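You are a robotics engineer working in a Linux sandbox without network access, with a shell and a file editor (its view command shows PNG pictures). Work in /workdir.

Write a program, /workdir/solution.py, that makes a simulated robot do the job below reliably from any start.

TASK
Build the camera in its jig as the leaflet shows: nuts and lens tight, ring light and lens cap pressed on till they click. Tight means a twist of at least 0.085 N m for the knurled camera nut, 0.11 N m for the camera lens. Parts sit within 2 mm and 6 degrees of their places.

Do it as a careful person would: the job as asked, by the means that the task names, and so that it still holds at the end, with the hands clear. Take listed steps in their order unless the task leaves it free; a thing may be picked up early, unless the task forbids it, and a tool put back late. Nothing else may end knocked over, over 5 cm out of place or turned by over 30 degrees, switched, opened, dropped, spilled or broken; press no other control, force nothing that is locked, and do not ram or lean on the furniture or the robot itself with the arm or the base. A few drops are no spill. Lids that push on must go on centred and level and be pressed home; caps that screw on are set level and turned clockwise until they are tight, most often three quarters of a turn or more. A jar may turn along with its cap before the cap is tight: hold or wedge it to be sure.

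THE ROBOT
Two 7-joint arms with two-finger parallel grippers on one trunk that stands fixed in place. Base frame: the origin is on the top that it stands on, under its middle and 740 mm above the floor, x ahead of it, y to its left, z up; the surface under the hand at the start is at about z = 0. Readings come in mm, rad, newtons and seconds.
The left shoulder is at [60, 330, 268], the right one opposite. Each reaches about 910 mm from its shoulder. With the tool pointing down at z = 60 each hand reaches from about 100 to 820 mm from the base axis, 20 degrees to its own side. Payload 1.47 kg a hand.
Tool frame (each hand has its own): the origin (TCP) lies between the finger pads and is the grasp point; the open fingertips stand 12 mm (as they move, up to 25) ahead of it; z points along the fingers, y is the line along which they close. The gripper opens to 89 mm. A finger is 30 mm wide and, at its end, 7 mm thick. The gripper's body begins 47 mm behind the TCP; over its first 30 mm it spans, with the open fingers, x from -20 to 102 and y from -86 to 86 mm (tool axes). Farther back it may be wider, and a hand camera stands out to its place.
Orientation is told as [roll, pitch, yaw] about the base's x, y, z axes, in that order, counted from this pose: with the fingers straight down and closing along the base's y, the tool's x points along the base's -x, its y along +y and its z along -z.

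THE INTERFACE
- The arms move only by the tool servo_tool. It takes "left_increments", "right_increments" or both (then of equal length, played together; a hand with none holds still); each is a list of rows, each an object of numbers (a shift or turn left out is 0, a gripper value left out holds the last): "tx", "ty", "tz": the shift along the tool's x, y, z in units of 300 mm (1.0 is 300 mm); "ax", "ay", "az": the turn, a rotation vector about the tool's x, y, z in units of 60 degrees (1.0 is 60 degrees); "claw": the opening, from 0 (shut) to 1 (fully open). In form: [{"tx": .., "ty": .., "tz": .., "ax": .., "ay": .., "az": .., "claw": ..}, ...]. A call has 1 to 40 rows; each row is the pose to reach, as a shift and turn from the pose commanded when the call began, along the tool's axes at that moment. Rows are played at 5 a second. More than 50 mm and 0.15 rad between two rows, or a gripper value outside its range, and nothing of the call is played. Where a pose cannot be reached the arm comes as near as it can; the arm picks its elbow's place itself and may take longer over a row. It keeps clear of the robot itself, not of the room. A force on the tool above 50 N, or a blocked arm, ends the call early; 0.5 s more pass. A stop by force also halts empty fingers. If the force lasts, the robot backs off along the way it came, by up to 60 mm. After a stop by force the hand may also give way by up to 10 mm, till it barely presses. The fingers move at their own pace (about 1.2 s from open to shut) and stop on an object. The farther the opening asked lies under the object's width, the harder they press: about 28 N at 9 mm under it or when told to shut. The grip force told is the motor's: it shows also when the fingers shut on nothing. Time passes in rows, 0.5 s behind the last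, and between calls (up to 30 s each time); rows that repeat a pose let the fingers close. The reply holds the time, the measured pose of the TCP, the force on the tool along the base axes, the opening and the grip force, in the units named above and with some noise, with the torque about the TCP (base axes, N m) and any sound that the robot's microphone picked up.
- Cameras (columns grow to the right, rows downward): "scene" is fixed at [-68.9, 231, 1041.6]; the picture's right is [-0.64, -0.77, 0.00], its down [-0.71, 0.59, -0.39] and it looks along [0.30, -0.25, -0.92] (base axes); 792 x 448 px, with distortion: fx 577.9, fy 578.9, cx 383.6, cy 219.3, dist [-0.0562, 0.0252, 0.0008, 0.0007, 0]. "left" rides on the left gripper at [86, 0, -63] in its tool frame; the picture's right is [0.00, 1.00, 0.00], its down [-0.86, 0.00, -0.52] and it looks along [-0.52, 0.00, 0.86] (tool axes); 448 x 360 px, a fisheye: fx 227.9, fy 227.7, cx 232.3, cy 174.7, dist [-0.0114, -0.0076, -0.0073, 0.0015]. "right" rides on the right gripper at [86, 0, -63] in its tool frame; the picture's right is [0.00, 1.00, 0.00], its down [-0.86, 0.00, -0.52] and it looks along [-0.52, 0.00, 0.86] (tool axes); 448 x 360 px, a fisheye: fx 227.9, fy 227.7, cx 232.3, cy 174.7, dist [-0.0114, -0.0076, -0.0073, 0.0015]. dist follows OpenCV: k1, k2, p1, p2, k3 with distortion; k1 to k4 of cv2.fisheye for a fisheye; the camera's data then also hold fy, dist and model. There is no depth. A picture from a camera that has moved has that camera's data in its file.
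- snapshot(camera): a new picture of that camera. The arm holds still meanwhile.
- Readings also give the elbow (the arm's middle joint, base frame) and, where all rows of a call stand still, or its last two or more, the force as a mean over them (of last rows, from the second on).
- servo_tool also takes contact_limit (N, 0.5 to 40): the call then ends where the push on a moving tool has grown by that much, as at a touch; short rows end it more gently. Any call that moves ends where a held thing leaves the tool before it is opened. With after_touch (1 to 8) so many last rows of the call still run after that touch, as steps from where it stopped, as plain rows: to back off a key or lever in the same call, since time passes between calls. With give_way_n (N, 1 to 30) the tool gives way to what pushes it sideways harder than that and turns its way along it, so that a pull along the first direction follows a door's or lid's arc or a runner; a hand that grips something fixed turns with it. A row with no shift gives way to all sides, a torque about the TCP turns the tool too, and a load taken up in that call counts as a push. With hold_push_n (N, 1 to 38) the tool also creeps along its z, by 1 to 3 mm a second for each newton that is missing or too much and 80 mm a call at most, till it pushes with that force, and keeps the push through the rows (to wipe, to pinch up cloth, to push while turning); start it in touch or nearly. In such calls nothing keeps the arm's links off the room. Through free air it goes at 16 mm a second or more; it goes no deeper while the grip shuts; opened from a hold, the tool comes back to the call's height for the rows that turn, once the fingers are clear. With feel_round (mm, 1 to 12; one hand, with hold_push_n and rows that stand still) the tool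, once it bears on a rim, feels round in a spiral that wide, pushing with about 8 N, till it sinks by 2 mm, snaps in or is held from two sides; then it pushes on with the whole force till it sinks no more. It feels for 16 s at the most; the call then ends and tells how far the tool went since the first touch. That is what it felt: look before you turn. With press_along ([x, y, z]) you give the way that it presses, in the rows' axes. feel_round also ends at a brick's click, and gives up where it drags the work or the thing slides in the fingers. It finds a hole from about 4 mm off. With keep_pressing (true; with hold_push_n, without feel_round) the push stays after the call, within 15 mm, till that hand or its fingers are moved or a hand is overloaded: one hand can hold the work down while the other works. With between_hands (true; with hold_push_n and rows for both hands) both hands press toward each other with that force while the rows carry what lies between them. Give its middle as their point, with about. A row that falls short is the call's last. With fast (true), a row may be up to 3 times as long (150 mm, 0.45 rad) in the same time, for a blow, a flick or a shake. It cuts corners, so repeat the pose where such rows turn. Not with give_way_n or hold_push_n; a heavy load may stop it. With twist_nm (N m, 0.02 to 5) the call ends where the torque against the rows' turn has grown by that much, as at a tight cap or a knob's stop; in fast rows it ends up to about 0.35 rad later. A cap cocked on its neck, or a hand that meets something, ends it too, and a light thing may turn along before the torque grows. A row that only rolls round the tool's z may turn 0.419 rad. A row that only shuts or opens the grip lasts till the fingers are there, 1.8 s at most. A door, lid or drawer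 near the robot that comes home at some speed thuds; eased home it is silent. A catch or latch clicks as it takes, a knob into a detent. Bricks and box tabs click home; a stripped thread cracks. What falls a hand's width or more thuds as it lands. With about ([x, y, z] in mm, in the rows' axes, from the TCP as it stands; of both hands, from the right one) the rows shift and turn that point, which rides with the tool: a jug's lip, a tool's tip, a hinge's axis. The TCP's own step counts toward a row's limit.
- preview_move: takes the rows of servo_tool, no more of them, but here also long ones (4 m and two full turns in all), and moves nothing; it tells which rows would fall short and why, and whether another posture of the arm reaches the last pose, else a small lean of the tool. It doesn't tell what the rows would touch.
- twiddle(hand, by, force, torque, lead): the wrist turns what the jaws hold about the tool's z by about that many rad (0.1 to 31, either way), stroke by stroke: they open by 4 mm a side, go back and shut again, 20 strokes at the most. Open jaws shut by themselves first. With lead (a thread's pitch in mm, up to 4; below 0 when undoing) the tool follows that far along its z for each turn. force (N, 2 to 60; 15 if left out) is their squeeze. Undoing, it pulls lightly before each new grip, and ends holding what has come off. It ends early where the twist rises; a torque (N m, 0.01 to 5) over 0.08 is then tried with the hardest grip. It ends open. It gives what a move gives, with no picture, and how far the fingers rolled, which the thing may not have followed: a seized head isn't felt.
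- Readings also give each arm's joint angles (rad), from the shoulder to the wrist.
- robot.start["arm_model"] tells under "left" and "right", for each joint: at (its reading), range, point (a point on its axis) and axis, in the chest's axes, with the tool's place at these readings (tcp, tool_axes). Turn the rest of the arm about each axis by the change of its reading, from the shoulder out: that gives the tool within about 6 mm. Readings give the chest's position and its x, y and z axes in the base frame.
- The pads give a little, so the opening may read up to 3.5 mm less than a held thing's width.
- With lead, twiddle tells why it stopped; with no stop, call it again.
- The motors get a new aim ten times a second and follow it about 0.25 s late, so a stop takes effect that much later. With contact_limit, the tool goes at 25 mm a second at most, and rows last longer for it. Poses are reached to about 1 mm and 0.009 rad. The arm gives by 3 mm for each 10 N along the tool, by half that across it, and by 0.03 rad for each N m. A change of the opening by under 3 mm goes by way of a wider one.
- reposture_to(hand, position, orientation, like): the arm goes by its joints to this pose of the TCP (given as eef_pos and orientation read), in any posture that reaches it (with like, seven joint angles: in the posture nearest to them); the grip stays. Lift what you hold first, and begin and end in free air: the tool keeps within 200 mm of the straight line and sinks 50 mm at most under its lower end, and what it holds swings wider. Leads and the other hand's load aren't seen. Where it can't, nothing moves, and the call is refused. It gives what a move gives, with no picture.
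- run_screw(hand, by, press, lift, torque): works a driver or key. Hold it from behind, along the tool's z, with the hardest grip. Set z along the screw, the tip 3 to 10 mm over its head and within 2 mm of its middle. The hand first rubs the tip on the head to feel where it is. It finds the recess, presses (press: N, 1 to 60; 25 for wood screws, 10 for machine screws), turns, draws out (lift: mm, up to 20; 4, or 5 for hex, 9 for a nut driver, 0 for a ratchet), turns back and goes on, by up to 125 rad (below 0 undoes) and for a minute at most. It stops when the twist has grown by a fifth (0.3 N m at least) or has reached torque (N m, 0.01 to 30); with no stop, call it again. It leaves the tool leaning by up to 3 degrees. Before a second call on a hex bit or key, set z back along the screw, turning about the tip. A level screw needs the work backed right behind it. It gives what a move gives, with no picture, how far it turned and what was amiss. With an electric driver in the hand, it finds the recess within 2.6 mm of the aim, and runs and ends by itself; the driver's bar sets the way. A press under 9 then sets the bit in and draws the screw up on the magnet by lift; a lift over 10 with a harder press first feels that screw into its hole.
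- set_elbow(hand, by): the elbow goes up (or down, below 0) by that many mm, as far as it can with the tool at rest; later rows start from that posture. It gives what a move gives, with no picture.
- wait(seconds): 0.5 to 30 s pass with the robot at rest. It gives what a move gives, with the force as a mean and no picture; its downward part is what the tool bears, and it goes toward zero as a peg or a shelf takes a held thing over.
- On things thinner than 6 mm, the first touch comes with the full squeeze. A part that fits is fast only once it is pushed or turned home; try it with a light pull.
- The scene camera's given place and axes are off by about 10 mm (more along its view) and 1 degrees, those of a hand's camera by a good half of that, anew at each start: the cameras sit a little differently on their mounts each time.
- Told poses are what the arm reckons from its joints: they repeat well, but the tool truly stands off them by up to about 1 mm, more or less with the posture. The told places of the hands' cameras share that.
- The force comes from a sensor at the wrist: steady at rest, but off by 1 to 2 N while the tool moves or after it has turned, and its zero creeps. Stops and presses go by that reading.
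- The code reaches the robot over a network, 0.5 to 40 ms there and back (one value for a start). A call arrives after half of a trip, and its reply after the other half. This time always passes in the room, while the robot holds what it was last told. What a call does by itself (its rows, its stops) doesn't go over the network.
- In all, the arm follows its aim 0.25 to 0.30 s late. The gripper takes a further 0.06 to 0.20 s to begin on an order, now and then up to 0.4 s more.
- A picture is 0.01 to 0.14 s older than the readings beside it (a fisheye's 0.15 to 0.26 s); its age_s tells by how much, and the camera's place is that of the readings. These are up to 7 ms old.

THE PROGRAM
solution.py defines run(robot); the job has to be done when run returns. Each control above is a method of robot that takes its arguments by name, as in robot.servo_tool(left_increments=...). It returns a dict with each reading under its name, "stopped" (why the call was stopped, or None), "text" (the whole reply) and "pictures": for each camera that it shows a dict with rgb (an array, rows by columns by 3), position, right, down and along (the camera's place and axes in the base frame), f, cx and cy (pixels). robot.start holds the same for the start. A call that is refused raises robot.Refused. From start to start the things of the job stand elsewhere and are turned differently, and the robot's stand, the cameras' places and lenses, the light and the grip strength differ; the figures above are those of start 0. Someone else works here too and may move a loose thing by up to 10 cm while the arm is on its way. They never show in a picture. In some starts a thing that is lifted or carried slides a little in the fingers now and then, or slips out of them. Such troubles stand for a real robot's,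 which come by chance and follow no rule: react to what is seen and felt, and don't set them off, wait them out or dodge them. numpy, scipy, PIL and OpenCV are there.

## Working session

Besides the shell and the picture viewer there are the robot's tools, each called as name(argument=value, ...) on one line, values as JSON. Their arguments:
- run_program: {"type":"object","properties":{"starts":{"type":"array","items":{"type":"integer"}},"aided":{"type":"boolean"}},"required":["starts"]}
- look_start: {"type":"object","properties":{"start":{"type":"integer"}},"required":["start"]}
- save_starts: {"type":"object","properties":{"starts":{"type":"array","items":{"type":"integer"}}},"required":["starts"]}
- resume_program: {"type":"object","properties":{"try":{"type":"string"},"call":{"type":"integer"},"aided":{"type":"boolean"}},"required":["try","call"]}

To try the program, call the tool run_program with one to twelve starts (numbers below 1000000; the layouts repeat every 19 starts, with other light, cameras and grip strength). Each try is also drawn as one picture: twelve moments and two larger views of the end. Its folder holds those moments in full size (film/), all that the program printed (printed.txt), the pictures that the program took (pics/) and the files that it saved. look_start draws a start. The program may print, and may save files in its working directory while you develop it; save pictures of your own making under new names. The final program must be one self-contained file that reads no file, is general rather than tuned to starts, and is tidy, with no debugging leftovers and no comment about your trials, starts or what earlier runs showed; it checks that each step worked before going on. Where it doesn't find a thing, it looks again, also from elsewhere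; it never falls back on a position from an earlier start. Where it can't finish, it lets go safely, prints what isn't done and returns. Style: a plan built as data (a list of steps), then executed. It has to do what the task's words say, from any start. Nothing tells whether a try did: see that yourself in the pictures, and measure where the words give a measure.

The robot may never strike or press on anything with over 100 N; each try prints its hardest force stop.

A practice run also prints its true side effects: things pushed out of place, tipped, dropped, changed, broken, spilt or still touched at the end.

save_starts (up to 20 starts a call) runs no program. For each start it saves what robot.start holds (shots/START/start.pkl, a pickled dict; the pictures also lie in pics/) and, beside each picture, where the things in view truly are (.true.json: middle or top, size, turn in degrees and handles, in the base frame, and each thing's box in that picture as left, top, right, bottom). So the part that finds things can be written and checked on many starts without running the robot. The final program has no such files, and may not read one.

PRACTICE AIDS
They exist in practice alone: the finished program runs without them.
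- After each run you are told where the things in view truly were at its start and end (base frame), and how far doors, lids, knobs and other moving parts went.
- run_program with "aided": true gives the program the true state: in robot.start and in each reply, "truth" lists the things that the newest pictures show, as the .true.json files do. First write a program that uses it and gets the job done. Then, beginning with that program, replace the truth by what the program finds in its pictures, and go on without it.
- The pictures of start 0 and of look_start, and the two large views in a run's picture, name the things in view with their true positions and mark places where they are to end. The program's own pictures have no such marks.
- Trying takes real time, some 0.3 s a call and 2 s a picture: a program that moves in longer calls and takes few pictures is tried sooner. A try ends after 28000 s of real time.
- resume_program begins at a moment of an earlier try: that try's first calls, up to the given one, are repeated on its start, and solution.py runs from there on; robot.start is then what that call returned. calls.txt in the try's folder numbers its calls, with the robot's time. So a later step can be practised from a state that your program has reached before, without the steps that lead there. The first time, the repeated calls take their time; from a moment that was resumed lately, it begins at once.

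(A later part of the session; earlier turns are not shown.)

```bash
cd /workdir/dev; cat src/35_find.py src/36_bench.py
```

```text
# ---------------------------------------------------------------- finding things

FIELD = np.array([[-20.0, 650.0], [-660.0, 660.0]])  # the stretch of table that is mapped, in x and y


class Overhead:
    """The table as seen from straight above, pieced together from views; bare table has the colour 1."""
    CELL = 2.0

    def __init__(self, views, others):
        x, y = (np.arange(low, high, self.CELL) for low, high in FIELD)
        self.places = np.stack(np.meshgrid(x, y, 10.0, indexing='ij'), -1)[:, :, 0]
        coarse = self.places[::2, ::2]
        total, cover = 1e-4, 1e-4
        for view in views:
            seen = view.sees(coarse.reshape(-1, 3), others).reshape(coarse.shape[:2])
            weight = cv2.erode(seen * (400 / norm(coarse - view.eye, axis=2)) ** 8, None)
            weight = cv2.resize(weight, (len(y), len(x)))[..., None]
            table = np.median(view.image[20:230:3, 90:360:3], axis=(0, 1))
            total, cover = total + weight * view.sample(view.project(self.places)) / table, cover + weight
        self.colour = np.maximum(total / cover, 0.05).astype(np.float32)

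    def mean(self, inner, outer):
        """For each place, the logarithm of the mean colour in a ring round it."""
        steps = np.arange(-(outer // self.CELL), outer // self.CELL + 1) * self.CELL
        distance = np.hypot(*np.meshgrid(steps, steps))
        ring = ((distance >= inner) & (distance <= outer)).astype(np.float32)
        return np.log(cv2.filter2D(self.colour, -1, ring / ring.sum()))

    def spots(self, part):
        """The middles of the patches that look like the part, each with how unlike it is; the likeliest first."""
        rings = [*part.rings, (1.25 * part.radius + 4, 1.25 * part.radius + 10, BARE)]
        seen = np.stack([self.mean(inner, outer) for inner, outer, _ in rings], 2)
        wanted = np.log([colour for _, _, colour in rings])
        pattern = wanted - wanted.mean(0)
        pattern -= 0.6 * pattern.mean(1, keepdims=True)
        strength = (seen * pattern).sum((2, 3)) / (wanted * pattern).sum()
        size = 2 * int(0.7 * part.radius / self.CELL) + 1
        peaks = (strength == cv2.dilate(strength, np.ones((size, size)))) & (strength > 0.4)
        ratio = seen[peaks] - wanted
        unlike = np.hypot(ratio.std(2) / 0.06, ratio.mean(2) / 0.22).mean(1)
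        return [(self.places[peaks][k] * [1, 1, 0], unlike[k]) for k in np.argsort(unlike) if unlike[k] < 2.8]

    def oddities(self):
        """The places that are too colourful or too bright for bare table."""
        ratio = self.mean(0, 3) - np.log(BARE)
        return self.places[(ratio.std(2) > 0.15) | (ratio.mean(2) > 0.33)]

    def bare(self, places):
        """Whether each of the places looks like the bare floor of a tray."""
        cells = np.clip(np.rint((places[:, :2] - FIELD[:, 0]) / self.CELL), 0, np.subtract(self.colour.shape[:2], 1))
        ratio = np.log(self.colour[tuple(cells.astype(int).T)] / TRAY_GREY)
        return (ratio.std(1) < 0.05) & (ratio.mean(1) > -0.2)


def nearest_views(views, place, others, count):
    seeing = [view for view in views if view.sees(np.array([place + 15 * Z]), others)[0]]
    return sorted(seeing, key=lambda view: norm(view.eye - place))[:count]


def turns(period, radius, step):
    count = math.ceil(period * radius / (2 * step))
    return [spin(period * k / count) for k in range(count)]


def locate(views, part, place, others=()):
    """The pose of a thing that stands or lies near the place, and how well it matches."""
    step = float(np.clip(part.radius / 9, 2, 8))
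    reach, rise = 4 * step, 8 if part.grip else 0

    def fit(stances):
        poses = [frame(place + rise * Z) @ stance for stance in stances]
        pose, _ = search(views, part.solids, poses, (reach, reach, rise), step)
        return refine(views, part, pose, step, others)

    pose, match = fit(turns(2 * math.pi / part.sides, part.radius, step) if part.sides else [np.eye(4)])
    if part.ends and match < 0.6:
        lying = fit([turn @ part.on_its_side for turn in turns(2 * math.pi, max(part.height / 2, 2 * step), step)])
        if lying[1] > match + 0.15:
            return lying
    return pose, match


def refine(views, part, pose, slack, others=()):
    """Improves a pose that is right to within slack. A broad part may lean on something."""
    lying, turn = lean(pose) > 1, slack / part.radius
    middle = frame(apply(pose, part.height / 2 * Z))

    def fit(start, changes, *tilts):
        poses = [middle @ change @ inv(middle) @ start for change in changes]
        best, _ = search(views, part.solids, poses, (slack, slack, slack if part.grip else 0), slack / 2)
        doubt = [2, 2, 2 if part.grip else 1e-3, *tilts, 0.05 if part.sides else 1e-4]
        return align(views, part.solids, best, doubt, (3, 2, 2), others)

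    swings = [spin(angle) for angle in ((-turn, 0, turn) if part.sides or lying else (0,))]
    if lying:
        return fit(pose, swings, 0.1, 0.01)
    level = fit(frame(pose[:3, 3]) @ spin(heading(pose)), swings, 1e-4, 1e-4)
    if not part.grip or part.radius < 15:
        return level
    tilts = [frame(turn=(x, y, 0)) for x, y in itertools.product((-0.24, -0.12, 0, 0.12, 0.24), repeat=2)]
    leaning = fit(level[0], tilts, 0.1, 0.1)
    return leaning if lean(leaning[0]) > 0.045 and leaning[1] > level[1] + 0.04 else level


def sweep(views, part, stance, place, reach, others):
    """The pose of a large thing that faces the robot somewhere about the place, and how well it matches."""
    views = sorted(views, key=lambda view: norm(view.eye - place))[:6]
    yaw = 0.0
    for step, swings in ((8.0, np.arange(-6, 7) * 0.07), (2.0, np.arange(-2, 3) * 0.02)):
        poses = [frame(place) @ spin(yaw + swing) @ stance for swing in swings]
        pose, _ = search(views, part.solids, poses, (*reach, 0), step)
        place, yaw, reach = (pose @ inv(stance))[:3, 3], heading(pose), (step, step)
    return align(views, part.solids, pose, [2, 2, 1e-3, 1e-4, 1e-4, 0.02], (3, 2, 2), others)


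# ---------------------------------------------------------------- what stands on the table

class Bench:
    """The things on the table, as far as they have been seen."""

    def __init__(self, shoulders):
        self.robot = [Thing(ARM_FOOT, shift(x, y)) for x, y, _ in shoulders] + [Thing(MAST, np.eye(4))]
        self.jig = None      # with all that has been built in it
        self.loose = []
        self.clutter = np.zeros((0, 3))  # points on what is of no known kind
        self.duds = []       # places where a part was thought to be, but was not

    @property
    def things(self):
        return self.robot + [self.jig] + self.loose

    def screens(self, thing=None):
        """The other things that are high enough to hide this one."""
        return [other for other in self.things if other is not thing and other.part is not TRAY]

    def taken(self, part, place):
        """Whether something known leaves no room for such a part at this place."""
        for thing in self.things:
            x, y, _ = np.abs(apply(spin(-heading(thing.pose)), place - thing.pose[:3, 3]))
            if thing.part is LEAFLET:
                near = place[0] > thing.pose[0, 3] + 10 and y < 210
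            elif thing is self.jig:
                near = max(x, y) < 38
            elif thing.part is RIB:
                near = part.radius < 20 and x < 5 and y < 19
            else:
                near = thing.part is not TRAY and norm((place - thing.middle)[:2]) < thing.part.radius + part.radius / 2
            if near:
                return True
        return False

    def find(self, views, overhead, part):
        """Looks for one more part of this kind."""
        spots = [(0.15 * unlike + self.doubt(part, place), place)
                 for place, unlike in overhead.spots(part)[:30] if not self.taken(part, place)]
        best, best_score = None, -0.15
        for doubt, place in sorted(spots, key=lambda spot: spot[0]):
            near = nearest_views(views, place, self.screens(), 4)
            if near and best_score < min(0.35, 0.85 - doubt):
                pose, match = locate(near, part, place, self.screens())
                thing = Thing(part, pose)
                score = match - doubt - 0.15 * thing.lying
                if match > 0.42 and score > best_score and not self.taken(part, thing.middle):
                    best, best_score = thing, score
        if best:
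            self.loose.append(best)

    def doubt(self, part, place):
        """What speaks against a part at this place: its distance, duds, and look-alikes that are known there."""
        decoys = [self.clutter] + [apply(tray.pose, [(*at, 0) for at in TRAY_PINS + TRAY_LABEL])
                                   for tray in self.loose if tray.part is TRAY]
        decoy = part.radius < 12 and (norm((np.vstack(decoys) - place)[:, :2], axis=1) < 6).any()
        duds = sum(norm((place - dud)[:2]) < 10 for dud in self.duds)
        return norm(place - self.jig.middle) / 2000 + 0.2 * (decoy + duds)

    def find_furniture(self, views):
        """Starts the chart afresh, with the leaflet behind the jig and the trays beside it."""
        self.loose = []
        for part, stance, offset, reach in ((LEAFLET, LEAFLET_LEAN, 190 * X, (110, 170)),
                                            (TRAY, np.eye(4), 220 * Y, (100, 80)),
                                            (TRAY, np.eye(4), -220 * Y, (100, 80))):
            pose, match = sweep(views, part, stance, self.jig.pose[:3, 3] + offset, reach, self.things)
            if match > 0.25:
                self.loose.append(Thing(part, pose))

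    def chart(self, views, parts):
        """Finds all things afresh; of these parts, the large before the small."""
        self.find_furniture(views)
        overhead = Overhead(views, self.robot + [thing for thing in self.loose if thing.part is LEAFLET])
        for rib in [tray.pose @ place for tray in self.loose if tray.part is TRAY for place in RIB_PLACES]:
            if sum(overhead.bare(apply(rib, [(x, y, 0) for x in (-3, -1, 1, 3)])).all() for y in range(-12, 13, 4)) < 2:
                self.loose.append(Thing(RIB, rib))
        for part in sorted(parts, key=lambda part: -part.radius):
            self.find(views, overhead, part)
        odd = overhead.oddities()
        for thing in self.loose:
            if thing.part.grip:
                odd = odd[norm((odd - thing.middle)[:, :2], axis=1) > 1.5 * thing.part.radius + thing.part.height / 2]
        self.clutter = odd + 5 * Z


@lru_cache
def hand_points(gap, tip_gap):
    """Points on the fingers, set to gap but reaching as deep as at tip_gap, and on the rest of the hand."""
    deeper = (fingertip(tip_gap) - fingertip(gap)) * Z
    return skin(fingers(gap), 2.5) + deeper, skin(palm(gap) + HAND_CAMERA, 9.0)


class Relief:
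    """How high things stand over each square millimetre of the table."""
    SIZE = (FIELD[:, 1] - FIELD[:, 0]).astype(int)

    def __init__(self, bench, without=None):
        self.known = np.zeros(self.SIZE, np.float32)
        for thing in (thing for thing in bench.things if thing is not without):
            points = apply(thing.pose, thing.part.points)
            # Higher up, the robot keeps clear of itself.
            heights = np.minimum(points[:, 2], 105) if thing in bench.robot else points[:, 2]
            np.maximum.at(self.known, self.cells(points), heights.astype(np.float32))
        self.wall = bench.jig.pose[0, 3] + 360  # the back of the bench
        self.all = self.known.copy()
        cells = self.cells(bench.clutter)
        self.all[cells] = np.maximum(self.all[cells], bench.clutter[:, 2])
        self.grown = {}

    def cells(self, points):
        return tuple(np.clip(np.rint(points[:, :2] - FIELD[:, 0]).astype(int), 0, self.SIZE - 1).T)

    def clearance(self, points, margin):
        """How far the points stand above all that lies within the margin of them."""
        if margin not in self.grown:
            disc = cv2.getStructuringElement(cv2.MORPH_ELLIPSE, (2 * margin + 1,) * 2)
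            self.grown[margin] = cv2.dilate(self.all if margin > 1 else self.known, disc)
        return float((points[:, 2] - self.grown[margin][self.cells(points)]).min())

    def headroom(self, tool, load, room, floor=0):
        """How far the tool has to be raised for the hand and its load to have this room, and to be over the floor."""
        if load:
            points = [*hand_points(load.width, load.width), apply(load.pose, load.part.outline)]
        else:
            points = [*hand_points(OPEN, 30), hand_points(50, 30)[0], hand_points(10, 30)[0]]
        points = apply(tool, np.vstack(points))
        return max(room - self.clearance(points, 12), floor - points[:, 2].min())

    def grounded(self, thing):
        """The thing's pose with its height put right by what it rests on."""
        points = apply(thing.pose, thing.part.outline)
        air = float((points[:, 2] - self.known[self.cells(0.9 * points + 0.1 * thing.middle)]).min())
        return shift(z=-air) @ thing.pose if abs(air) < 6 else thing.pose

    def crowding(self, tool, width):
        """What it costs to bring the hand down to the pose, open for this width: the less room, the more."""
        tips, body = (apply(tool, points) for points in hand_points(width + PLAY, width))
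        for margin, cost in ((6, 0.0), (3, 0.4), (1, 1.2)) if body[:, 0].max() < self.wall else ():
            if self.clearance(tips, margin) > 1 and self.clearance(body, 12 if margin == 6 else 6) > 4:
                return cost
        return math.inf

    def free_spots(self, radius):
        """Places, 25 mm apart, with level ground or tray floor all round."""
        rough = (cv2.morphologyEx(self.all, cv2.MORPH_GRADIENT, np.ones((3, 3))) > 1) | (self.all > 7)
        room = cv2.distanceTransform((~rough).astype(np.uint8), cv2.DIST_L2, 5)
        cells = np.argwhere(room[::25, ::25] > radius) * 25
        return np.c_[cells + FIELD[:, 0], self.all[tuple(cells.T)]]
```

```bash
cd /workdir/dev; cat src/40_hand.py src/50_calib.py src/60_grasp.py
```

```text
# ---------------------------------------------------------------- the arms

PARKED = (0.7, 320.0, 340.0)  # where an idle hand waits: bearing to its own side, distance, height
WRIST = 247.0  # how far the wrist lies behind the TCP
PARKED_JOINTS = [-0.7, -0.5, 0.0, 2.1, 0.0, 1.5, 0.0]


class Link:
    """The robot, with the newest readings that it gave and the clicks that it has heard."""

    def __init__(self, robot):
        self.robot, self.readings, self.clicks = robot, robot.start, 0

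    def call(self, control, **arguments):
        try:
            reply = getattr(self.robot, control)(**arguments)
        except self.robot.Refused as refusal:
            raise Setback(f'{control} was refused: {refusal}') from refusal
        if 'left_eef_pos' in reply:
            self.readings = reply
        self.clicks += bool(re.search(r'heard:.*(snap|click)', reply['text']))
        return reply


class Hand:
    def __init__(self, link, side):
        self.link, self.side = link, side
        self.sign = 1 if side == 'left' else -1
        self.shoulder = np.array(link.readings['chest position']) + link.robot.start['arm_model'][side]['point'][0]
        self.aim = self.pose      # the pose last commanded, which rows count from
        self.mount = np.zeros(6)  # how its camera sits off the nominal place
        self.jig = None           # the jig's pose as this arm measures it
        self.load = None          # the thing that it holds, posed in the tool frame

    def reading(self, name):
        return np.array(self.link.readings[f'{self.side}_{name}'], float)

    @property
    def pose(self):
        pose = frame(self.reading('eef_pos'))
        pose[:3, :3] = Rotation.from_euler('xyz', self.reading('orientation')).as_matrix()
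        return pose @ DOWN

    @property
    def gap(self):
        return float(self.reading('finger_gap'))

    @property
    def wound_up(self):
        """Whether the elbow has swung far out to one side, which leaves the joints little range."""
        return abs(self.reading('joint angles')[2]) > 1.3

    def holds(self, load):
        return -4 < self.gap - load.width < 2 and self.reading('grasp_force') > 5

    def look(self):
        picture = self.link.call('snapshot', camera=self.side)['pictures'][self.side]
        return View(picture, self.pose, self.gap, self.mount)

    def polar(self, pose):
        """A pose as the joints see it: bearing and distance from the shoulder, height, wrist winding, lean."""
        level = pose @ DOWN
        yaw = heading(level)
        x, y, _ = pose[:3, 3] - self.shoulder
        bearing = math.atan2(y, x)
        return np.array([bearing, math.hypot(x, y), pose[2, 3], (yaw - bearing) % (2 * math.pi),
                         *turn_of(level @ spin(-yaw))[:2]])

    def from_polar(self, bearing, distance, height, winding=math.pi, tilt_x=0.0, tilt_y=0.0):
        place = self.shoulder[:2] + distance * np.array([math.cos(bearing), math.sin(bearing)])
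        return frame((*place, height), (tilt_x, tilt_y, 0)) @ spin(bearing + winding) @ DOWN

    def over(self, place, gap):
        """The pose with the wrist unwound and the fingertips, set to this gap, at the place."""
        bearing, distance, height = self.polar(frame(place))[:3]
        return self.from_polar(bearing, distance, height + fingertip(gap))

    def strain(self, pose):
        """How awkward a pose is for the arm; infinite where it is plainly out of reach."""
        wrist = apply(pose, -WRIST * Z)
        near = min(norm((wrist - self.shoulder * [1, side, 1])[:2]) for side in (1, -1))
        far, winding = norm(wrist - self.shoulder), abs(self.polar(pose)[3] - math.pi)
        if near < 185 or far > 700 or norm(wrist[:2]) < 90 or winding > 2.6:
            return math.inf
        cramp = max(0, 260 - near) / 60 + max(0, 180 - norm(wrist[:2])) / 60 + max(0, far - 450) / 400
        return lean(pose @ DOWN) + (winding / 2.4) ** 3 + cramp

    def arc(self, start, end):
        """Poses on a sweep round the shoulder that keeps the wrist within its range."""
        first, last = self.polar(start), self.polar(end)
        change = last - first
        length = norm(change[:3] * [max(first[1], last[1]), 1, 1])
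        turn = abs(change[0] + change[3]) + norm(change[4:])
        count = max(1, math.ceil(max(length / 32, turn / 0.135)))
        return [self.from_polar(*(first + change * k / count)) for k in range(1, count + 1)]

    def route(self, start, end, relief, load):
        """Up, round the shoulder and down again; on a long way high enough for a part in an unknown place."""
        room, floor = (25, 62) if norm((end - start)[:2, 3]) > 70 else (8, 0)
        way = [start] + self.arc(start, end)
        needed = np.array([pose[2, 3] + relief.headroom(pose, load, room, floor) for pose in way])
        apart = np.abs(np.subtract.outer(*[np.arange(len(way))] * 2))
        ramps = (needed - 20 * np.maximum(apart - 2, 0)).max(1)
        heights = np.minimum(np.maximum.accumulate(ramps), np.maximum.accumulate(ramps[::-1])[::-1])
        way = [shift(z=max(0, height - pose[2, 3])) @ pose for height, pose in zip(heights, way)]
        return between(start, way[0], 22, 0.13) + way + [way[-1]] + between(way[-1], end, 22, 0.13)

    def rows(self, poses, gap=None):
        rows = []
        for pose in poses:
            step = inv(self.aim) @ pose
            values = [*(step[:3, 3] / 300), *(turn_of(step) / math.radians(60))]
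            row = dict(zip(('tx', 'ty', 'tz', 'ax', 'ay', 'az'), map(float, values)))
            if gap is not None:
                row['claw'] = float(np.clip(gap / OPEN, 0, 1))
            rows.append(row)
        return {f'{self.side}_increments': rows}

    def reaches(self, *ways):
        """Whether the arm can go along these lists of poses, one after the other."""
        stride = math.ceil(sum(map(len, ways)) / (40 - len(ways)))
        poses = [pose for way in ways for pose in way[::-stride][::-1]]
        try:
            return 'fall short' not in self.link.call('preview_move', **self.rows(poses))['text']
        except Setback:
            return False

    def play(self, poses, gap=None, **options):
        """Goes through the poses; gives why it was stopped, if it was."""
        for first in range(0, len(poses), 40):
            batch = poses[first:first + 40]
            reply = self.link.call('servo_tool', **self.rows(batch, gap), **options)
            short = 'out of reach' in reply['text']
            self.aim = self.pose if short or reply['stopped'] or 'hold_push_n' in options else batch[-1]
            if short:
                raise Setback(f'the {self.side} arm fell short')
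            if reply['stopped']:
                return reply['stopped']
        return None

    def follow(self, poses, gap=None):
        """Goes through the poses in free air."""
        stopped = self.play([*poses, poses[-1]], gap)
        error = inv(self.aim) @ self.pose
        if norm(error[:3, 3]) > 2.5 or norm(turn_of(error)) > 0.02:
            self.aim = self.pose
        if stopped:
            raise Setback(f'the {self.side} arm was stopped: {stopped}')

    def move(self, pose, step=22.0):
        self.follow(between(self.aim, pose, step, 0.13))

    def rise(self, height, step=15.0):
        self.move(shift(z=height) @ self.aim, step)

    def escape(self, height):
        """Goes up; slantwise, away from the shoulder, where the arm would be in its own way."""
        outward = (self.aim[:3, 3] - self.shoulder) * [1, 1, 0]
        for slant in (0.0, 0.2, 0.5, 1.0):
            way = between(self.aim, frame(height * (Z + slant * outward / norm(outward))) @ self.aim, 15, 0.13)
            if self.reaches(way):
                return self.follow(way)

    def settle(self, pose, within=0.3):
        """Goes to the pose and nudges the tool till it reads so, the play in the joints notwithstanding."""
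        self.move(pose, 8)
        for gain in (0.9, 0.6, 0.4, 0.3, 0.3):
            move, turn = (pose - self.pose)[:3, 3], turn_of(pose @ inv(self.pose))
            if norm(move * [1, 1, 0.4]) < within and norm(turn) < 0.006:
                break
            aim = frame(turn=gain * turn) @ self.aim
            aim[:3, 3] = self.aim[:3, 3] + gain * move
            self.move(aim)

    def lower(self, height, limit, step):
        """Goes straight down to this height, or till it is resisted twice at the same spot."""
        start, stops = self.aim, [math.inf]
        while len(stops) < 7:
            end = shift(z=height - start[2, 3]) @ start
            if not self.play([*between(self.aim, end, step, 0.1), end], contact_limit=limit):
                break
            stops.append(self.pose[2, 3])
            if stops[-1] > stops[-2] - 0.7 or stops[-1] < height + 2:
                break
            self.rise(1.5)

    def push(self, force, **options):
        """Presses straight down with this force."""
        down = (self.aim[:3, :3].T @ -Z).tolist()
        self.play([self.aim] * 10, hold_push_n=force, press_along=down, **options)

    def set_gap(self, gap):
        self.play([self.aim] * 3, gap)

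    def twiddle(self, angle, pitch, torque):
        """Screws on what lies between the fingers; gives how far they turned and whether the twist stopped them."""
        text = self.link.call('twiddle', hand=self.side, by=angle, force=18, torque=torque, lead=pitch)['text']
        self.aim = self.pose
        rolled = re.search(r'rolled: *(-?[\d.]+)', text)
        return float(rolled[1]) if rolled else 0.0, 'twist at the wrist rose' in text

    def park(self, relief):
        """Takes the empty hand to its own side, high up, with the elbow up and the wrist unwound."""
        pose = self.from_polar(self.sign * PARKED[0], *PARKED[1:])
        if relief and norm((pose - self.aim)[:3, 3]) > 5:
            self.follow(self.route(self.aim, pose, relief, None))
        if norm((pose - self.aim)[:3, 3]) > 5 or np.abs(self.reading('joint angles')[[2, 4, 6]]).max() > 0.3:
            self.rise(max(0, PARKED[2] - self.aim[2, 3]), 25)
            reply = self.link.call('reposture_to', hand=self.side, position=pose[:3, 3].tolist(),
                                   orientation=[0.0, 0.0, heading(pose @ DOWN)], like=PARKED_JOINTS)
            self.aim = self.pose
            if reply['stopped']:
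                raise Setback(f'the {self.side} arm was stopped: {reply["stopped"]}')


# ---------------------------------------------------------------- calibrating on the jig

def find_jig(views, others):
    """The jig's rough pose, or None. Each view is taken by itself, as the cameras are not calibrated yet."""
    for place, _ in Overhead(views, others).spots(JIG)[:4]:
        fits = [locate([view], JIG, place, others) for view in nearest_views(views, place, others, 3)]
        fits = [fit for fit in fits if fit[1] > 0.35]
        if len(fits) > 1:
            best, _ = max(fits, key=lambda fit: fit[1])
            return frame(np.mean([pose[:3, 3] for pose, _ in fits], 0)) @ spin(wrap(heading(best), math.pi))
    return None


def calibration_poses(hand, jig):
    """Poses over the jig that differ enough to tell the camera's seat from the jig's place."""
    over = jig[:3, 3] + 108 * Z
    bearing = hand.polar(upright(over, 0))[0]
    poses = []
    for quarter in (1, 2, 3):
        centred = upright(over, bearing + hand.sign * quarter * math.pi / 2)
        poses += [centred, centred @ shift(x=-55)]
        if quarter == 2:
            poses += [frame(over) @ spin(tilt, centred[:3, 0]) @ frame(-over) @ centred @ shift(-15, 40 * tilt, -20)
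                      for tilt in (0.35, -0.35)]
    return poses


def calibrate(views, jig):
    """The camera's mount and the jig's pose, from views of the bare jig."""
    mount, places = np.zeros(6), []
    for view in views:
        view.remount(mount)
        found, _ = search([view], JIG.solids, [jig], (27, 27, 12), 3.0)
        found, _ = search([view], JIG.solids, [found @ spin(a) for a in (-0.04, 0, 0.04)], (3, 3, 5), 1.0)
        places.append(found[:3, 3])
    # Each view finds the jig off its true place by the camera's shift, turned with the tool.
    terms = np.vstack([np.c_[np.eye(3), -view.tool[:3, :3]] for view in views] + [10 * np.eye(6)[2]])
    seen, weights = np.r_[np.ravel(places), 0], np.ones(len(terms))
    for _ in range(6):
        answer = np.linalg.lstsq(terms * weights[:, None], seen * weights, rcond=None)[0]
        weights = 1 / np.sqrt(1 + ((terms @ answer - seen) / 1.5) ** 2)
    for view in views:
        view.remount(np.r_[answer[3:], 0, 0, 0])
    jig = frame(answer[:3]) @ spin(heading(jig))
    jig, match = align(views, JIG.solids, jig, [3, 3, 0.3, 1e-4, 1e-4, 0.05, 3, 3, 3, 0.02, 0.02, 0.02], (6, 4, 3, 2, 2, 2))
    return views[0].mount, jig, match


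# ---------------------------------------------------------------- choosing a grasp

PITCHES = (0.0, 0.2, -0.2, 0.35, -0.35, 0.5, -0.5, 0.65, -0.65, 0.8, -0.8, 1.0, -1.0, 1.2, -1.2)
BY_THE_ENDS = (math.pi / 2, -math.pi / 2)
ASIDES = (0, -5, 5, -9, 9, -12, 12)  # how far the pads may be set off a part's middle
# A part's way from its 'source' pose to its 'goal' pose; 'grasp' is the tool's pose in the part's frame.
Move = namedtuple('Move', 'cost hand source grasp goal')


@lru_cache
def grasps(part, pitch, lying):
    """Tool poses in the part's frame, pitched so far off its axis, each with its cost; the firmest first."""
    grip, found = part.grip, []
    middle, length = (grip.low + grip.high) / 2, grip.high - grip.low
    line = np.linspace(grip.low, grip.high, 31)[:, None] * Z
    sinks = (min(part.radius - 1.6, 8), 3.5) if lying else (0,)  # how far the pads reach under a lying part's axis
    for aside, deeper, sink in itertools.product(ASIDES, (0, -2.5, 2.5, -5, 5, -8), sinks):
        tips = shift(z=middle) @ spin(pitch, Y) @ shift(aside, 0, grip.bite - middle - deeper)
        tips[2, 3] = max(tips[2, 3], grip.floor + PAD * abs(math.sin(pitch)))
        if lying:
            tips[0, 3] = np.sign(pitch) * (PAD * math.cos(pitch) - sink)
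        across, _, up = apply(inv(tips), line).T
        contact = length * np.mean((np.abs(across) < 14) & (up > min(0.5, length / 4)) & (up < 30))
        tool = tips @ shift(z=fingertip(grip.width)) @ DOWN
        if contact >= min(3.5, length) and apply(inv(tool), part.outline)[:, 2].min() > -42:
            found.append(((abs(aside) + abs(deeper)) / 12 + 2 / max(contact, 4) + (sink < sinks[0]), tool))
    return sorted(found, key=lambda entry: entry[0])


def end_grasps(part, pitch):
    """The same for a lying part that is taken by its two ends."""
    return [(abs(aside) / 12 + air / 8, shift(z=part.height / 2) @ spin(pitch, Y) @ spin(math.pi / 2)
             @ shift(aside, 0, air - part.radius + fingertip(part.height)) @ DOWN)
            for air in (2, part.radius - 1) for aside in ASIDES]


def moves(hands, thing, relief, pitches, goals):
    """Ways to take the thing to one of the goals (cost, pose) that leave room for the hand, the easiest first."""
    part, grounded = thing.part, relief.grounded(thing)
    sources = [grounded, grounded @ shift(z=part.height) @ spin(math.pi, X)][:part.ends if thing.lying else 1]
    directions, found = [], []
    for hand, source, pitch, way in itertools.product(hands, sources, pitches, range(part.grip.ways)):
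        choices = end_grasps(part, pitch) if pitches is BY_THE_ENDS else grasps(part, pitch, thing.lying)
        turn = spin(2 * math.pi * way / part.grip.ways)
        if choices and abs((source @ turn)[2, 1]) < (0.15 if thing.lying else 0.5):
            directions.append((hand.strain(source @ turn @ choices[0][1]), hand, source, turn, choices))
    for strain, hand, source, turn, choices in sorted(directions, key=lambda entry: entry[0]):
        if strain == math.inf or len(found) >= 60:
            break
        for cost, grasp in ((cost, turn @ grasp) for cost, grasp in choices):
            cost += strain + relief.crowding(source @ grasp, part.width(grasp))
            ends = [] if cost == math.inf else [(extra + hand.strain(goal @ grasp), goal) for extra, goal in goals]
            best = Move(math.inf, hand, source, grasp, None)
            for extra, goal in sorted(ends, key=lambda entry: entry[0]):
                if cost + extra < best.cost:
                    total = cost + extra + relief.crowding(goal @ grasp, part.width(grasp))
                    best = best._replace(cost=total, goal=goal) if total < best.cost else best
            if best.goal is not None:
                found.append(best)
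                break
    return sorted(found, key=lambda move: move.cost)


def seats(step, jig, thing):
    """The poses, each with its cost, in which a part can be let go on the build. It keeps facing as it does."""
    part, height = step.part, step.seat + (step.finish.travel if isinstance(step.finish, Thread) else 0)
    if part.sides:
        facing = heading(inv(jig) @ thing.pose)
        return [(0.0, jig @ shift(*step.at, height) @ spin(facing - wrap(facing, 2 * math.pi / part.sides)))]
    heights = [(0.0, height)] + [(1.0, step.entry - 11)] * (thing.lying and step.entry - 11 > height)
    return [(cost, jig @ shift(*step.at, z) @ spin(k * math.pi / 12)) for cost, z in heights for k in range(24)]


def rests(hands, thing, relief, lying=False):
    """Poses, each with its cost, in which a part can be stood or laid on free ground that is easy to reach."""
    def cost(spot):
        return min(hand.strain(hand.over(spot, OPEN)) for hand in hands) + norm(spot - thing.middle) / 500

    spots = []
    for spot in sorted(relief.free_spots(1.2 * thing.part.radius + 30), key=cost):
        if len(spots) < 3 and all(norm(spot - other) > 60 for other in [thing.middle, *spots]):
            spots.append(spot)
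    stances = [thing.part.on_its_side @ spin(roll) for roll in (0, math.pi)] if lying else [np.eye(4)]
    return [(cost(spot), frame(spot) @ spin(k * math.pi / 6) @ stance)
            for spot in spots for k in range(12) for stance in stances]
```

```bash
cd /workdir/dev; cat src/70_build.py; cat trace.py hl.sh sq.sh lg.py
```

```text
# ---------------------------------------------------------------- building

# Where each hand looks over the table from: bearing to its own side, and distance from its shoulder.
LOOKOUTS = ((0.9, 280), (0.3, 280), (-0.4, 280), (-1.0, 280), (-1.1, 430), (-0.7, 430), (-0.3, 425), (0.1, 420),
            (0.45, 400))
WINDINGS = (math.pi, math.pi + 0.9, math.pi - 0.9)  # how the wrist is turned for a first, second and third look


class Builder:
    def __init__(self, robot):
        self.link = Link(robot)
        self.hands = [Hand(self.link, side) for side in ('left', 'right')]
        self.bench = Bench([hand.shoulder for hand in self.hands])
        self.relief = None
        self.waiting = [step.part for step in PLAN]  # the parts that are not built in yet
        self.failed = []                             # the grasps tried in this step: hand, tool pose
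        self.turned = 0.0                            # how far this step's part has been screwed on

    def travel(self, hand, pose):
        self.make_way(hand)
        hand.follow(hand.route(hand.aim, pose, self.relief, hand.load))

    def make_way(self, hand):
        for other in self.hands:
            if other is not hand:
                other.park(self.relief)

    def survey(self, winding):
        """Pictures of the whole table, with the hand that took each."""
        views = []
        for hand in self.hands:
            self.make_way(hand)
            hand.park(self.relief)
            hand.set_gap(OPEN)
            for bearing, distance in LOOKOUTS:
                way = hand.arc(hand.aim, hand.from_polar(hand.sign * bearing, distance, 320, winding))
                with suppress(Setback):
                    hand.follow(way)
                views.append((hand, hand.look()))
        return views

    def chart(self, views):
        for hand, view in views:
            view.remount(hand.mount)
        self.bench.chart([view for _, view in views], self.waiting)
        self.relief = Relief(self.bench)

    def get_bearings(self):
        """Finds the jig, learns from it how the cameras sit, and then finds all else."""
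        for winding in WINDINGS:
            views = self.survey(winding)
            jig = find_jig([view for _, view in views], self.bench.robot)
            if jig is not None:
                break
        else:
            raise Setback('the jig was not found')
        self.bench.jig = Thing(JIG, jig)
        self.bench.find_furniture([view for _, view in views])
        self.relief = Relief(self.bench)
        for hand in self.hands[::-1]:
            close_ups = []
            for pose in calibration_poses(hand, jig):
                self.travel(hand, pose)
                close_ups.append(hand.look())
            hand.mount, hand.jig, match = calibrate(close_ups, jig)
            if match < 0.35:
                raise Setback(f'the {hand.side} camera could not be calibrated')
        self.bench.jig.pose = frame(np.mean([hand.jig[:3, 3] for hand in self.hands], 0) * [1, 1, 0]) @ spin(heading(hand.jig))
        self.chart(views)

    def close_views(self, hand, pose):
        """Two views of what lies under the hand at this pose; the hand stays over it, as low as is safe."""
        hover = shift(z=self.relief.headroom(pose, hand.load, 9)) @ pose
        aside = frame(15 * Z - 50 * hover[:3, 0] * [1, 1, 0]) @ hover
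        aside = shift(z=max(0, self.relief.headroom(aside, hand.load, 9))) @ aside
        self.make_way(hand)
        if not hand.reaches(hand.route(hand.aim, aside, self.relief, hand.load)):
            aside = shift(z=60) @ hover
        views = []
        for stop in (aside, hover):
            self.travel(hand, stop)
            views.append(hand.look())
        return views

    def choose(self, thing, step):
        """The way to take the thing, and whether it leads to its seat or only to a better place to take it from."""
        relief = Relief(self.bench, thing)
        to_seat, to_rest = seats(step, self.bench.jig.pose, thing), rests(self.hands, thing, relief)
        options = [(PITCHES[:1], to_seat), (PITCHES, to_rest), (PITCHES, to_seat)]
        if thing.lying:
            options.append((BY_THE_ENDS, rests(self.hands, thing, relief, lying=True)))
        for margin, (pitches, goals) in itertools.product((6, 0), options):
            found = moves(self.hands, thing, relief, pitches, goals)
            for move in sorted(found, key=lambda move: move.cost + self.distrust(move))[:30]:
                if self.feasible(move, thing, relief, margin):
                    return move, goals is to_seat
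        self.bench.duds.append(thing.middle)
        raise Setback(f'no way was found to take the {thing.part.name}')

    def feasible(self, move, thing, relief, margin):
        """Whether the arm can make the move, even with the thing nearer to its shoulder by the margin."""
        hand, start, end = move.hand, move.source @ move.grasp, move.goal @ move.grasp
        inward = (hand.shoulder - apply(start, -WRIST * Z)) * [1, 1, 0]
        start = frame(margin * inward / norm(inward)) @ start
        self.make_way(hand)
        return hand.reaches(hand.route(hand.aim, start, self.relief, None),
                            hand.route(start, end, relief, Thing(thing.part, inv(move.grasp))))

    def distrust(self, move):
        tool = move.source @ move.grasp
        return sum(2.0 for hand, tried in self.failed if hand is move.hand and norm(turn_of(inv(tried) @ tool)) < 0.5)

    def spot(self, part):
        """The nearest loose part of this kind; it is looked for from elsewhere if none is known."""
        for winding in (*WINDINGS[1:], None):
            things = [thing for thing in self.bench.loose if thing.part is part]
            if things:
                return min(things, key=lambda thing: norm(thing.middle - self.bench.jig.middle))
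            if winding:
                self.chart(self.survey(winding))
        raise Setback(f'the {part.name} was not found')

    def measure(self, move, thing):
        """Measures the thing from close by; gives whether the move still suits it."""
        hand, grasp = move.hand, move.grasp
        self.make_way(hand)
        if hand.gap < OPEN - 3:
            hand.set_gap(OPEN)
        views, others = self.close_views(hand, thing.pose @ grasp), self.bench.screens(thing)
        pose, match = refine(views, thing.part, thing.pose, 5, others)
        if match < 0.55:
            pose, match = max((pose, match), locate(views, thing.part, thing.middle * [1, 1, 0], others), key=lambda fit: fit[1])
        if match < 0.45:
            self.bench.duds.append(thing.middle)
            raise Setback(f'the {thing.part.name} is not where it was seen')
        turned = norm(turn_of(inv(thing.pose) @ pose))
        thing.pose = pose
        self.relief, without = Relief(self.bench), Relief(self.bench, thing)
        return (turned < 0.3 and without.crowding(without.grounded(thing) @ grasp, thing.part.width(grasp)) < math.inf
                and self.feasible(move._replace(source=pose), thing, without, 0))

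    def pick_up(self, hand, thing, grasp):
        part, tool = thing.part, thing.pose @ grasp
        self.failed.append((hand, tool))
        hand.set_gap(part.width(grasp) + PLAY)
        hand.move(shift(z=hand.aim[2, 3] - tool[2, 3]) @ tool)
        hand.lower(tool[2, 3], 8, 5)
        if hand.pose[2, 3] > tool[2, 3] + 2.5:
            raise Setback(f'the fingers met something on their way to the {part.name}')
        hand.settle(tool, 0.6)
        hand.set_gap(0)
        load = Thing(part, inv(grasp))
        load.pose[[0, 2], 3] = (inv(hand.pose) @ thing.pose)[[0, 2], 3]
        if not hand.holds(load):
            raise Setback(f'the fingers did not close on the {part.name}')
        hand.load = load
        self.bench.loose.remove(thing)
        self.relief = Relief(self.bench)
        hand.rise(15, 4)

    def let_go(self, hand):
        """Opens the fingers a little; gives the thing as it then stands."""
        thing = Thing(hand.load.part, hand.pose @ hand.load.pose)
        hand.set_gap(hand.load.width + PLAY)
        hand.load = None
        return thing

    def withdraw(self, hand):
        """Raises the empty hand clear of all things and opens it."""
        self.relief = Relief(self.bench)
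        hand.rise(max(5, self.relief.headroom(hand.aim, None, 9)))
        hand.set_gap(OPEN)

    def put_down(self, hand, goal):
        tool = goal @ inv(hand.load.pose)
        self.travel(hand, shift(z=12) @ tool)
        hand.lower(tool[2, 3] - 4, 5, 2)
        thing = self.let_go(hand)
        thing.pose = goal
        self.bench.loose.append(thing)
        self.withdraw(hand)

    def fetch(self, step):
        """Takes up the step's part, if need be by way of a better place; gives the move that brings it to its seat."""
        thing = self.spot(step.part)
        for _ in range(7):
            for hand in self.hands:
                if hand.wound_up:
                    hand.park(self.relief)
            move, direct = self.choose(thing, step)
            thing.pose = move.source
            if self.measure(move, thing):
                self.pick_up(move.hand, thing, move.grasp)
                if direct:
                    return move
                self.put_down(move.hand, move.goal)
                thing = self.bench.loose[-1]
        raise Setback(f'the {step.part.name} could not be taken up')

    def check_load(self, hand, view):
        """Checks that the load is still held as it was gripped."""
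        load = hand.load
        if not hand.holds(load):
            raise Setback(f'the {load.part.name} slipped out of the fingers')
        expected, solids = view.tool @ load.pose, load.part.solids
        pose, match = align([view], solids, expected, [1, 1, 1, 0.03, 0.03, 0.03], (4, 3, 2, 2))
        sight = expected[:3, 3] - view.eye
        if match < 0.35 or norm(np.cross((pose - expected)[:3, 3], sight)) > 1.1 * norm(sight):
            raise Setback(f'the {load.part.name} slid in the fingers')

    def measure_build(self, hand, views):
        """How the build, which has some play in its nest, stands off its place on the chart, as this arm sees it."""
        solids = [solid._replace(edges='') if solid in NEST else solid for solid in self.bench.jig.part.solids]
        others = [Thing(hand.load.part, view.tool @ hand.load.pose) for view in views] if hand.load else []
        pose, match = align(views, solids, hand.jig, [1, 1, 0.2, 1e-4, 1e-4, 0.02], (4, 3, 2, 2), others)
        return (pose if match > 0.2 else hand.jig) @ inv(self.bench.jig.pose)

    def insert(self, step, move):
        """Brings the held part down to its seat and lets go; gives how the build stands off the chart."""
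        hand, depth = move.hand, step.entry - move.goal[2, 3]
        for _ in range(3):
            views = self.close_views(hand, move.goal @ move.grasp)
            self.check_load(hand, views[-1])
            offset = self.measure_build(hand, views)
            tool = offset @ move.goal @ inv(hand.load.pose)
            home = tool[2, 3] + min(3.5, depth / 2)
            hand.settle(shift(z=depth + 2.5) @ tool)
            hand.lower(tool[2, 3] - 2, 6, 2)
            if home < hand.pose[2, 3] < tool[2, 3] + depth - 3:
                hand.push(10)
            if home < hand.pose[2, 3]:
                hand.push(10, feel_round=3)
                hand.lower(tool[2, 3] - 2, 6, 2)
            if hand.pose[2, 3] <= home:
                self.let_go(hand)
                return offset
        raise Setback(f'the {step.part.name} would not go on')

    def screw(self, hand, step, seat):
        """Turns the part down its thread till it is tight, and proves that by a second try."""
        thread, width = step.finish, step.part.grip.width
        needed, stops = 2 * math.pi * thread.travel / thread.pitch, 0

        def hold():
            return hand.over(apply(seat, (thread.bite + thread.travel * max(0, 1 - self.turned / needed)) * Z), width)

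        self.travel(hand, shift(z=self.relief.headroom(hold(), None, 6)) @ hold())
        hand.set_gap(width + PLAY)
        hand.lower(hold()[2, 3], 8, 5)
        while stops < 2:
            if self.turned > needed + 60:
                raise Setback(f'the {step.part.name} turns without getting tight')
            hand.follow(hand.arc(hand.aim, hold()))
            hand.settle(hold(), 0.6)
            angle, tight = hand.twiddle(12.0, thread.pitch, thread.tight * (1.45 if self.turned < needed + 12 else 1.2))
            self.turned, stops = self.turned + angle, (stops * (angle < 0.6) + 1) * tight
        hand.set_gap(width + PLAY)
        self.withdraw(hand)
        if self.turned < needed / 2:
            raise Setback(f'the {step.part.name} seized above its seat')

    def press(self, hand, step, seat, clicks):
        """Presses on the part with the fingertips, harder each time, till it has clicked."""
        tool = hand.over(apply(seat, step.part.height * Z), step.finish.gap)
        self.travel(hand, shift(z=self.relief.headroom(tool, None, 6)) @ tool)
        hand.set_gap(step.finish.gap)
        hand.lower(tool[2, 3] - 2, 6, 3)
        for force in (16, 26, 36):
            hand.push(force)
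            if self.link.clicks > clicks:
                break
        hand.play([shift(z=8) @ hand.aim] * 2)
        self.withdraw(hand)
        if self.link.clicks == clicks:
            raise Setback(f'the {step.part.name} did not click')

    def inspect(self, hand, part, pose, others):
        """Checks that the part is seen where it belongs, if need be also from the other side."""
        for _ in range(2):
            seen, match = align([hand.look()], part.solids, pose, [1, 1, 0.5, 0.02, 0.02, 0.02], (4, 3, 2, 2), others)
            if match > 0.3 and norm((seen - pose)[:3, 3]) < 2:
                return
            bearing, distance, height, winding = hand.polar(hand.aim)[:4]
            self.travel(hand, hand.from_polar(bearing, distance, height + 20, winding + math.copysign(2, math.pi - winding)))
        raise Setback(f'the {part.name} is not seen in its place')

    def free_hands(self):
        """Puts down what is held and raises the hands; gives whether a part was held and is in a known place now."""
        rested = False
        for hand in self.hands:
            if hand.load and hand.holds(hand.load):
                self.rest_load(hand)
                rested = True
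            elif hand.load or hand.gap < OPEN - 3:
                hand.load = None
                hand.set_gap(min(OPEN, hand.gap + PLAY))
                hand.escape(max(5, self.relief.headroom(hand.aim, None, 9)))
                hand.set_gap(OPEN)
        return rested

    def rest_load(self, hand):
        """Puts the load on free ground or, if none is in reach, on what lies under it."""
        load, grasp = hand.load, inv(hand.load.pose)
        hand.escape(max(5, self.relief.headroom(hand.aim, load, 25, 62)))
        thing = Thing(load.part, hand.pose @ load.pose)
        goals = rests([hand], thing, self.relief, lying=load.width != load.part.grip.width)
        costs = [cost + hand.strain(goal @ grasp) + self.relief.crowding(goal @ grasp, load.width)
                 for cost, goal in goals]
        for index in np.argsort(costs)[:12]:
            goal = goals[index][1]
            if costs[index] < math.inf and hand.reaches(hand.route(hand.aim, goal @ grasp, self.relief, load)):
                return self.put_down(hand, goal)
        with suppress(Setback):
            hand.lower(10, 5, 3)
        self.let_go(hand)
        raise Setback(f'no free place for the {load.part.name} was in reach')

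    def persist(self, action, remedy, tries):
        """Carries out the action; after a setback it applies the remedy and tries again."""
        for attempt in range(1, tries + 1):
            try:
                if attempt > 1:
                    remedy()
                return action()
            except Setback as setback:
                if attempt == tries:
                    raise
                print(f'Trying again: {setback}.')

    def start_afresh(self):
        if not self.free_hands():
            self.chart(self.survey(WINDINGS[0]))

    def carry_out(self, step):
        def bring():
            move = self.fetch(step)
            return move, self.insert(step, move)

        def make_fast():
            self.withdraw(hand)
            if isinstance(step.finish, Thread):
                self.screw(hand, step, seat)
            elif isinstance(step.finish, Click) and self.link.clicks == clicks:
                self.press(hand, step, seat, clicks)
            self.inspect(hand, step.part, seat @ facing, [Thing(below, offset @ jig.pose)])

        self.failed, self.bench.duds, self.turned, clicks = [], [], 0.0, self.link.clicks
        move, offset = self.persist(bring, self.start_afresh, 10)
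        hand, jig = move.hand, self.bench.jig
        below, seat = jig.part, offset @ jig.pose @ shift(*step.at, step.seat)
        facing = spin(heading(inv(jig.pose) @ move.goal))
        jig.part = replace(below, solids=below.solids + moved(step.part.solids, *step.at, step.seat))
        self.waiting.remove(step.part)
        self.persist(make_fast, self.clear_away, 3)

    def clear_away(self):
        """Ends with the hands empty and away from the work."""
        if self.relief:
            self.free_hands()
        for hand in self.hands:
            hand.park(self.relief)


def run(robot):
    builder, done = Builder(robot), 0
    try:
        builder.get_bearings()
        for step in PLAN:
            builder.carry_out(step)
            done += 1
    except Setback as setback:
        print(f'Stopped: {setback}. Not done: {", ".join(step.part.name for step in PLAN[done:])}.')
    else:
        print('The camera is built.')
    with suppress(Setback):
        builder.persist(builder.clear_away, lambda: None, 3)


# ---- dev tracing (never part of the final program)
import pickle, time, functools, traceback, sys, io
np.set_printoptions(precision=2, suppress=True, linewidth=220)
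_T = open('trace.txt', 'w'); _S = dict(n=0, link=None, depth=0); LOG = []; STATES = {}
def p6(T): return np.r_[T[:3, 3], np.degrees(turn_of(T))]
def tr(*a):
    t = _S['link'].readings['t'] if _S['link'] else 0
    print(f'[{_S["n"]} {t:.0f}s]' + ' ' * _S['depth'], *a, file=_T, flush=True)
def extra(rep): return ' | '.join(l for l in rep['text'].split('\n') if l and not l.startswith(('t:', 'left_', 'right_', 'chest ', 'left joints', 'right joints')))[:400]
TRUTH = {}
_call = Link.call
def call(self, control, **a):
    _S['link'] = self
    try:
        rep = _call(self, control, **a)
    except Setback as e:
        tr('REFUSED', control, str(e)[:300]); raise
    _S['n'] += control != 'preview_move' or PREVIEW_COUNTS
    side = a.get('hand') or a.get('camera') or ('left' if 'left_increments' in a else 'right')
    if rep.get('truth'):
        things = rep['truth']['things'] if isinstance(rep['truth'], dict) else rep['truth']
        TRUTH['last'] = things
    if control == 'snapshot': return rep
    opts = {k: v for k, v in a.items() if not k.endswith('increments') and k not in ('hand', 'press_along', 'like')}
    n = len(a.get(side + '_increments', []))
    if control == 'preview_move':
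        tr('.preview', side[0], n, rep['text'][:260].replace('\n', ' | ')); return rep
    r = self.readings
    tr('.' + control[:5], side[0], n, opts or '', np.array(r[side + '_eef_pos']), np.array(r[side + '_orientation']), 'F', np.array(r[side + '_force']), 'gap', r[side + '_finger_gap'], r[side + '_grasp_force'], extra(rep))
    return rep
PREVIEW_COUNTS = True
Link.call = call
_look = Hand.look
def look(self):
    v = _look(self); v.n = _S['n']
    LOG.append(dict(n=v.n, side=self.side, centre=v.centre, focal=v.focal, warp=v.warp, tool=v.tool, gap=v.gap, mount=v.mount, truth=TRUTH.get('last'),
                    load=self.load and (self.load.part.name, self.load.pose)))
    return v
Hand.look = look
def show(x):
    if isinstance(x, np.ndarray): return str(p6(x)) if x.shape == (4, 4) else str(x) if x.size < 10 else f'arr{x.shape}'
    if isinstance(x, Thing): return f'{x.part.name}@{p6(x.pose)}'
    if isinstance(x, Part): return x.name
    if isinstance(x, Hand): return x.side
    if isinstance(x, View): return f'v{getattr(x, "n", "?")}'
    if isinstance(x, Step): return f'<{x.part.name}{x.at}>'
    if isinstance(x, Solid): return 's'
    if isinstance(x, Move): return f'Move({x.cost:.1f} {x.hand.side} grasp{p6(x.grasp @ DOWN)} goal{p6(x.goal)})'
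    if isinstance(x, (list, tuple)): return '(' + ' '.join(show(e) for e in x) + ')' if len(x) < 6 else f'#{len(x)}'
    if isinstance(x, float): return f'{x:.2f}'
    return '' if isinstance(x, (Builder, Bench, Relief)) else str(x)
def traced(f, name, enter=True):
    @functools.wraps(f)
    def g(*a, **k):
        if enter: tr('>' + name, *[show(x) for x in a])
        _S['depth'] += 1; t0 = time.process_time()
        try: r = f(*a, **k)
        except Setback as e:
            _S['depth'] -= 1; tr('!' + name, e); raise
        _S['depth'] -= 1; dt = time.process_time() - t0
        if r is not None or not enter: tr('<' + name, show(r), f'{dt:.0f}s' if dt > 1 else '')
        return r
    return g
for _n in [n for n, f in vars(Builder).items() if callable(f) and n not in ('__init__', 'travel', 'make_way', 'distrust', 'carry_out')]:
    setattr(Builder, _n, traced(getattr(Builder, _n), _n))
for _n in ('find_jig', 'calibrate', 'locate'): globals()[_n] = traced(globals()[_n], _n, False)
_align = align
def align(views, solids, pose, doubt, *a, **k):
    r = _align(views, solids, pose, doubt, *a, **k)
    if sys._getframe(1).f_code.co_name not in ('fit', 'sweep'):
        tr('align', show(views), 'from', p6(pose), 'to', p6(r[0]), 'd', (r[0] - pose)[:3, 3], 'match %.2f' % r[1])
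    return r
_refine = refine
def refine(views, part, pose, *a, **k):
    r = _refine(views, part, pose, *a, **k)
    if sys._getframe(1).f_code.co_name != 'fit': tr('refine', show(views), part.name, 'from', p6(pose), 'to', p6(r[0]), 'match %.2f' % r[1])
    return r
_chart = Bench.chart
def chart(self, views, parts):
    _chart(self, views, parts)
    tr('chart', [getattr(v, 'n', 0) for v in views], 'clutter', len(self.clutter))
    for t in self.loose: tr('   ', show(t), 'mid', t.middle)
Bench.chart = chart
PARTS = {p.name: p for p in globals().values() if isinstance(p, Part)}
def state_of(b):
    return dict(n=_S['n'], hands=[dict(aim=h.aim, mount=h.mount, jig=h.jig, shoulder=h.shoulder, load=h.load and (h.load.part.name, h.load.pose)) for h in b.hands], jig=b.bench.jig.pose,
                solids=[tuple(s) for s in b.bench.jig.part.solids], loose=[(t.part.name, t.pose.copy()) for t in b.bench.loose], clutter=b.bench.clutter, waiting=[p.name for p in b.waiting], readings={k: v for k, v in b.link.readings.items() if k not in ('pictures', 'truth')})
def dump(): pickle.dump(dict(views=LOG, states=STATES), open('log.pkl', 'wb'))
_carry = Builder.carry_out
def carry_out(self, step):
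    k = next(i for i, s in enumerate(PLAN) if s is step)
    STATES[k] = state_of(self); dump(); tr('=' * 20, 'STEP', k, show(step))
    return _carry(self, step)
Builder.carry_out = carry_out
_run = run
def run(robot):
    t0 = time.time()
    try: _run(robot)
    except Exception: print(traceback.format_exc()[-900:]); tr(traceback.format_exc())
    finally: tr('real', round(time.time() - t0), 'cpu', round(time.process_time())); dump()
#!/bin/bash
# high-level view of a trace
grep -E "STEP|\] *!|align|refine|<choose|twidd|heard|left the tool|REFUSED|out of reach|fall short|<measure |hold_push|Trace|Error|>recover" /workdir/runs/$1/trace.txt | sed -E 's/ from \[[^]]*\]//; s/ +/ /g; s/-?0\. /0 /g' | cut -c1-${2:-190}
#!/bin/bash
# sq.sh RUN FROM TO [width]: squeezed trace between two call numbers
awk -v a=$2 -v b=$3 '{n=substr($1,2)+0; if (n>=a && n<=b) print}' /workdir/runs/$1/trace.txt | grep -vE ">(close_views|check_load|measure_build|let_go|withdraw|spot|choose|fetch|measure|insert)|<(close_views|measure_build|insert|fetch|spot)|every row is in" | sed -E 's/ +/ /g; s/the force on the tool changed.*/FORCE/; s/-?0\. /0 /g; s/; the commanded pose.*//' | cut -c1-${4:-170}
exec(open('/workdir/dev/off.py').read())
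PARTS = {p.name: p for p in list(globals().values()) if isinstance(p, Part)}
TRUE = {'shell':'camera shell','power board':'power board','sensor board':'sensor board','ring light':'ring light','lens cap':'lens cap','lens':'camera lens','infrared filter':'infrared filter','nut':'knurled camera nut','front plate':'front plate','spacer':'board spacer'}
class Run:
    def __init__(self, name):
        self.name = name; self.log = pickle.load(open(f'/workdir/runs/{name}/log.pkl', 'rb'))
        self.info = {d['n']: d for d in self.log['views']}; self.files = dict(zip(self.info, sorted((f for f in glob.glob(f'/workdir/runs/{name}/pics/*.png') if '/000_' not in f), key=lambda f: int(f.split('/')[-1].split('_')[0])))); self.trace = open(f'/workdir/runs/{name}/trace.txt').read()
    def rgb(self, n): return cv2.imread(self.files[n])[:, :, ::-1].copy()
    def mount(self, side): return [h['mount'] for h in self.log['states'][min(self.log['states'])]['hands']][side == 'right']
    def view(self, n):
        d = self.info[n]; v = as_view(dict(d, rgb=self.rgb(n), mount=self.mount(d['side']))); v.n = n; return v
    def truth(self, n, name, near):
        T = [t for t in self.info[n]['truth'] or [] if t['name'] == TRUE.get(name, name)]
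        return min(T, key=lambda t: norm(np.array(t['centre']) - near)) if T else None
```

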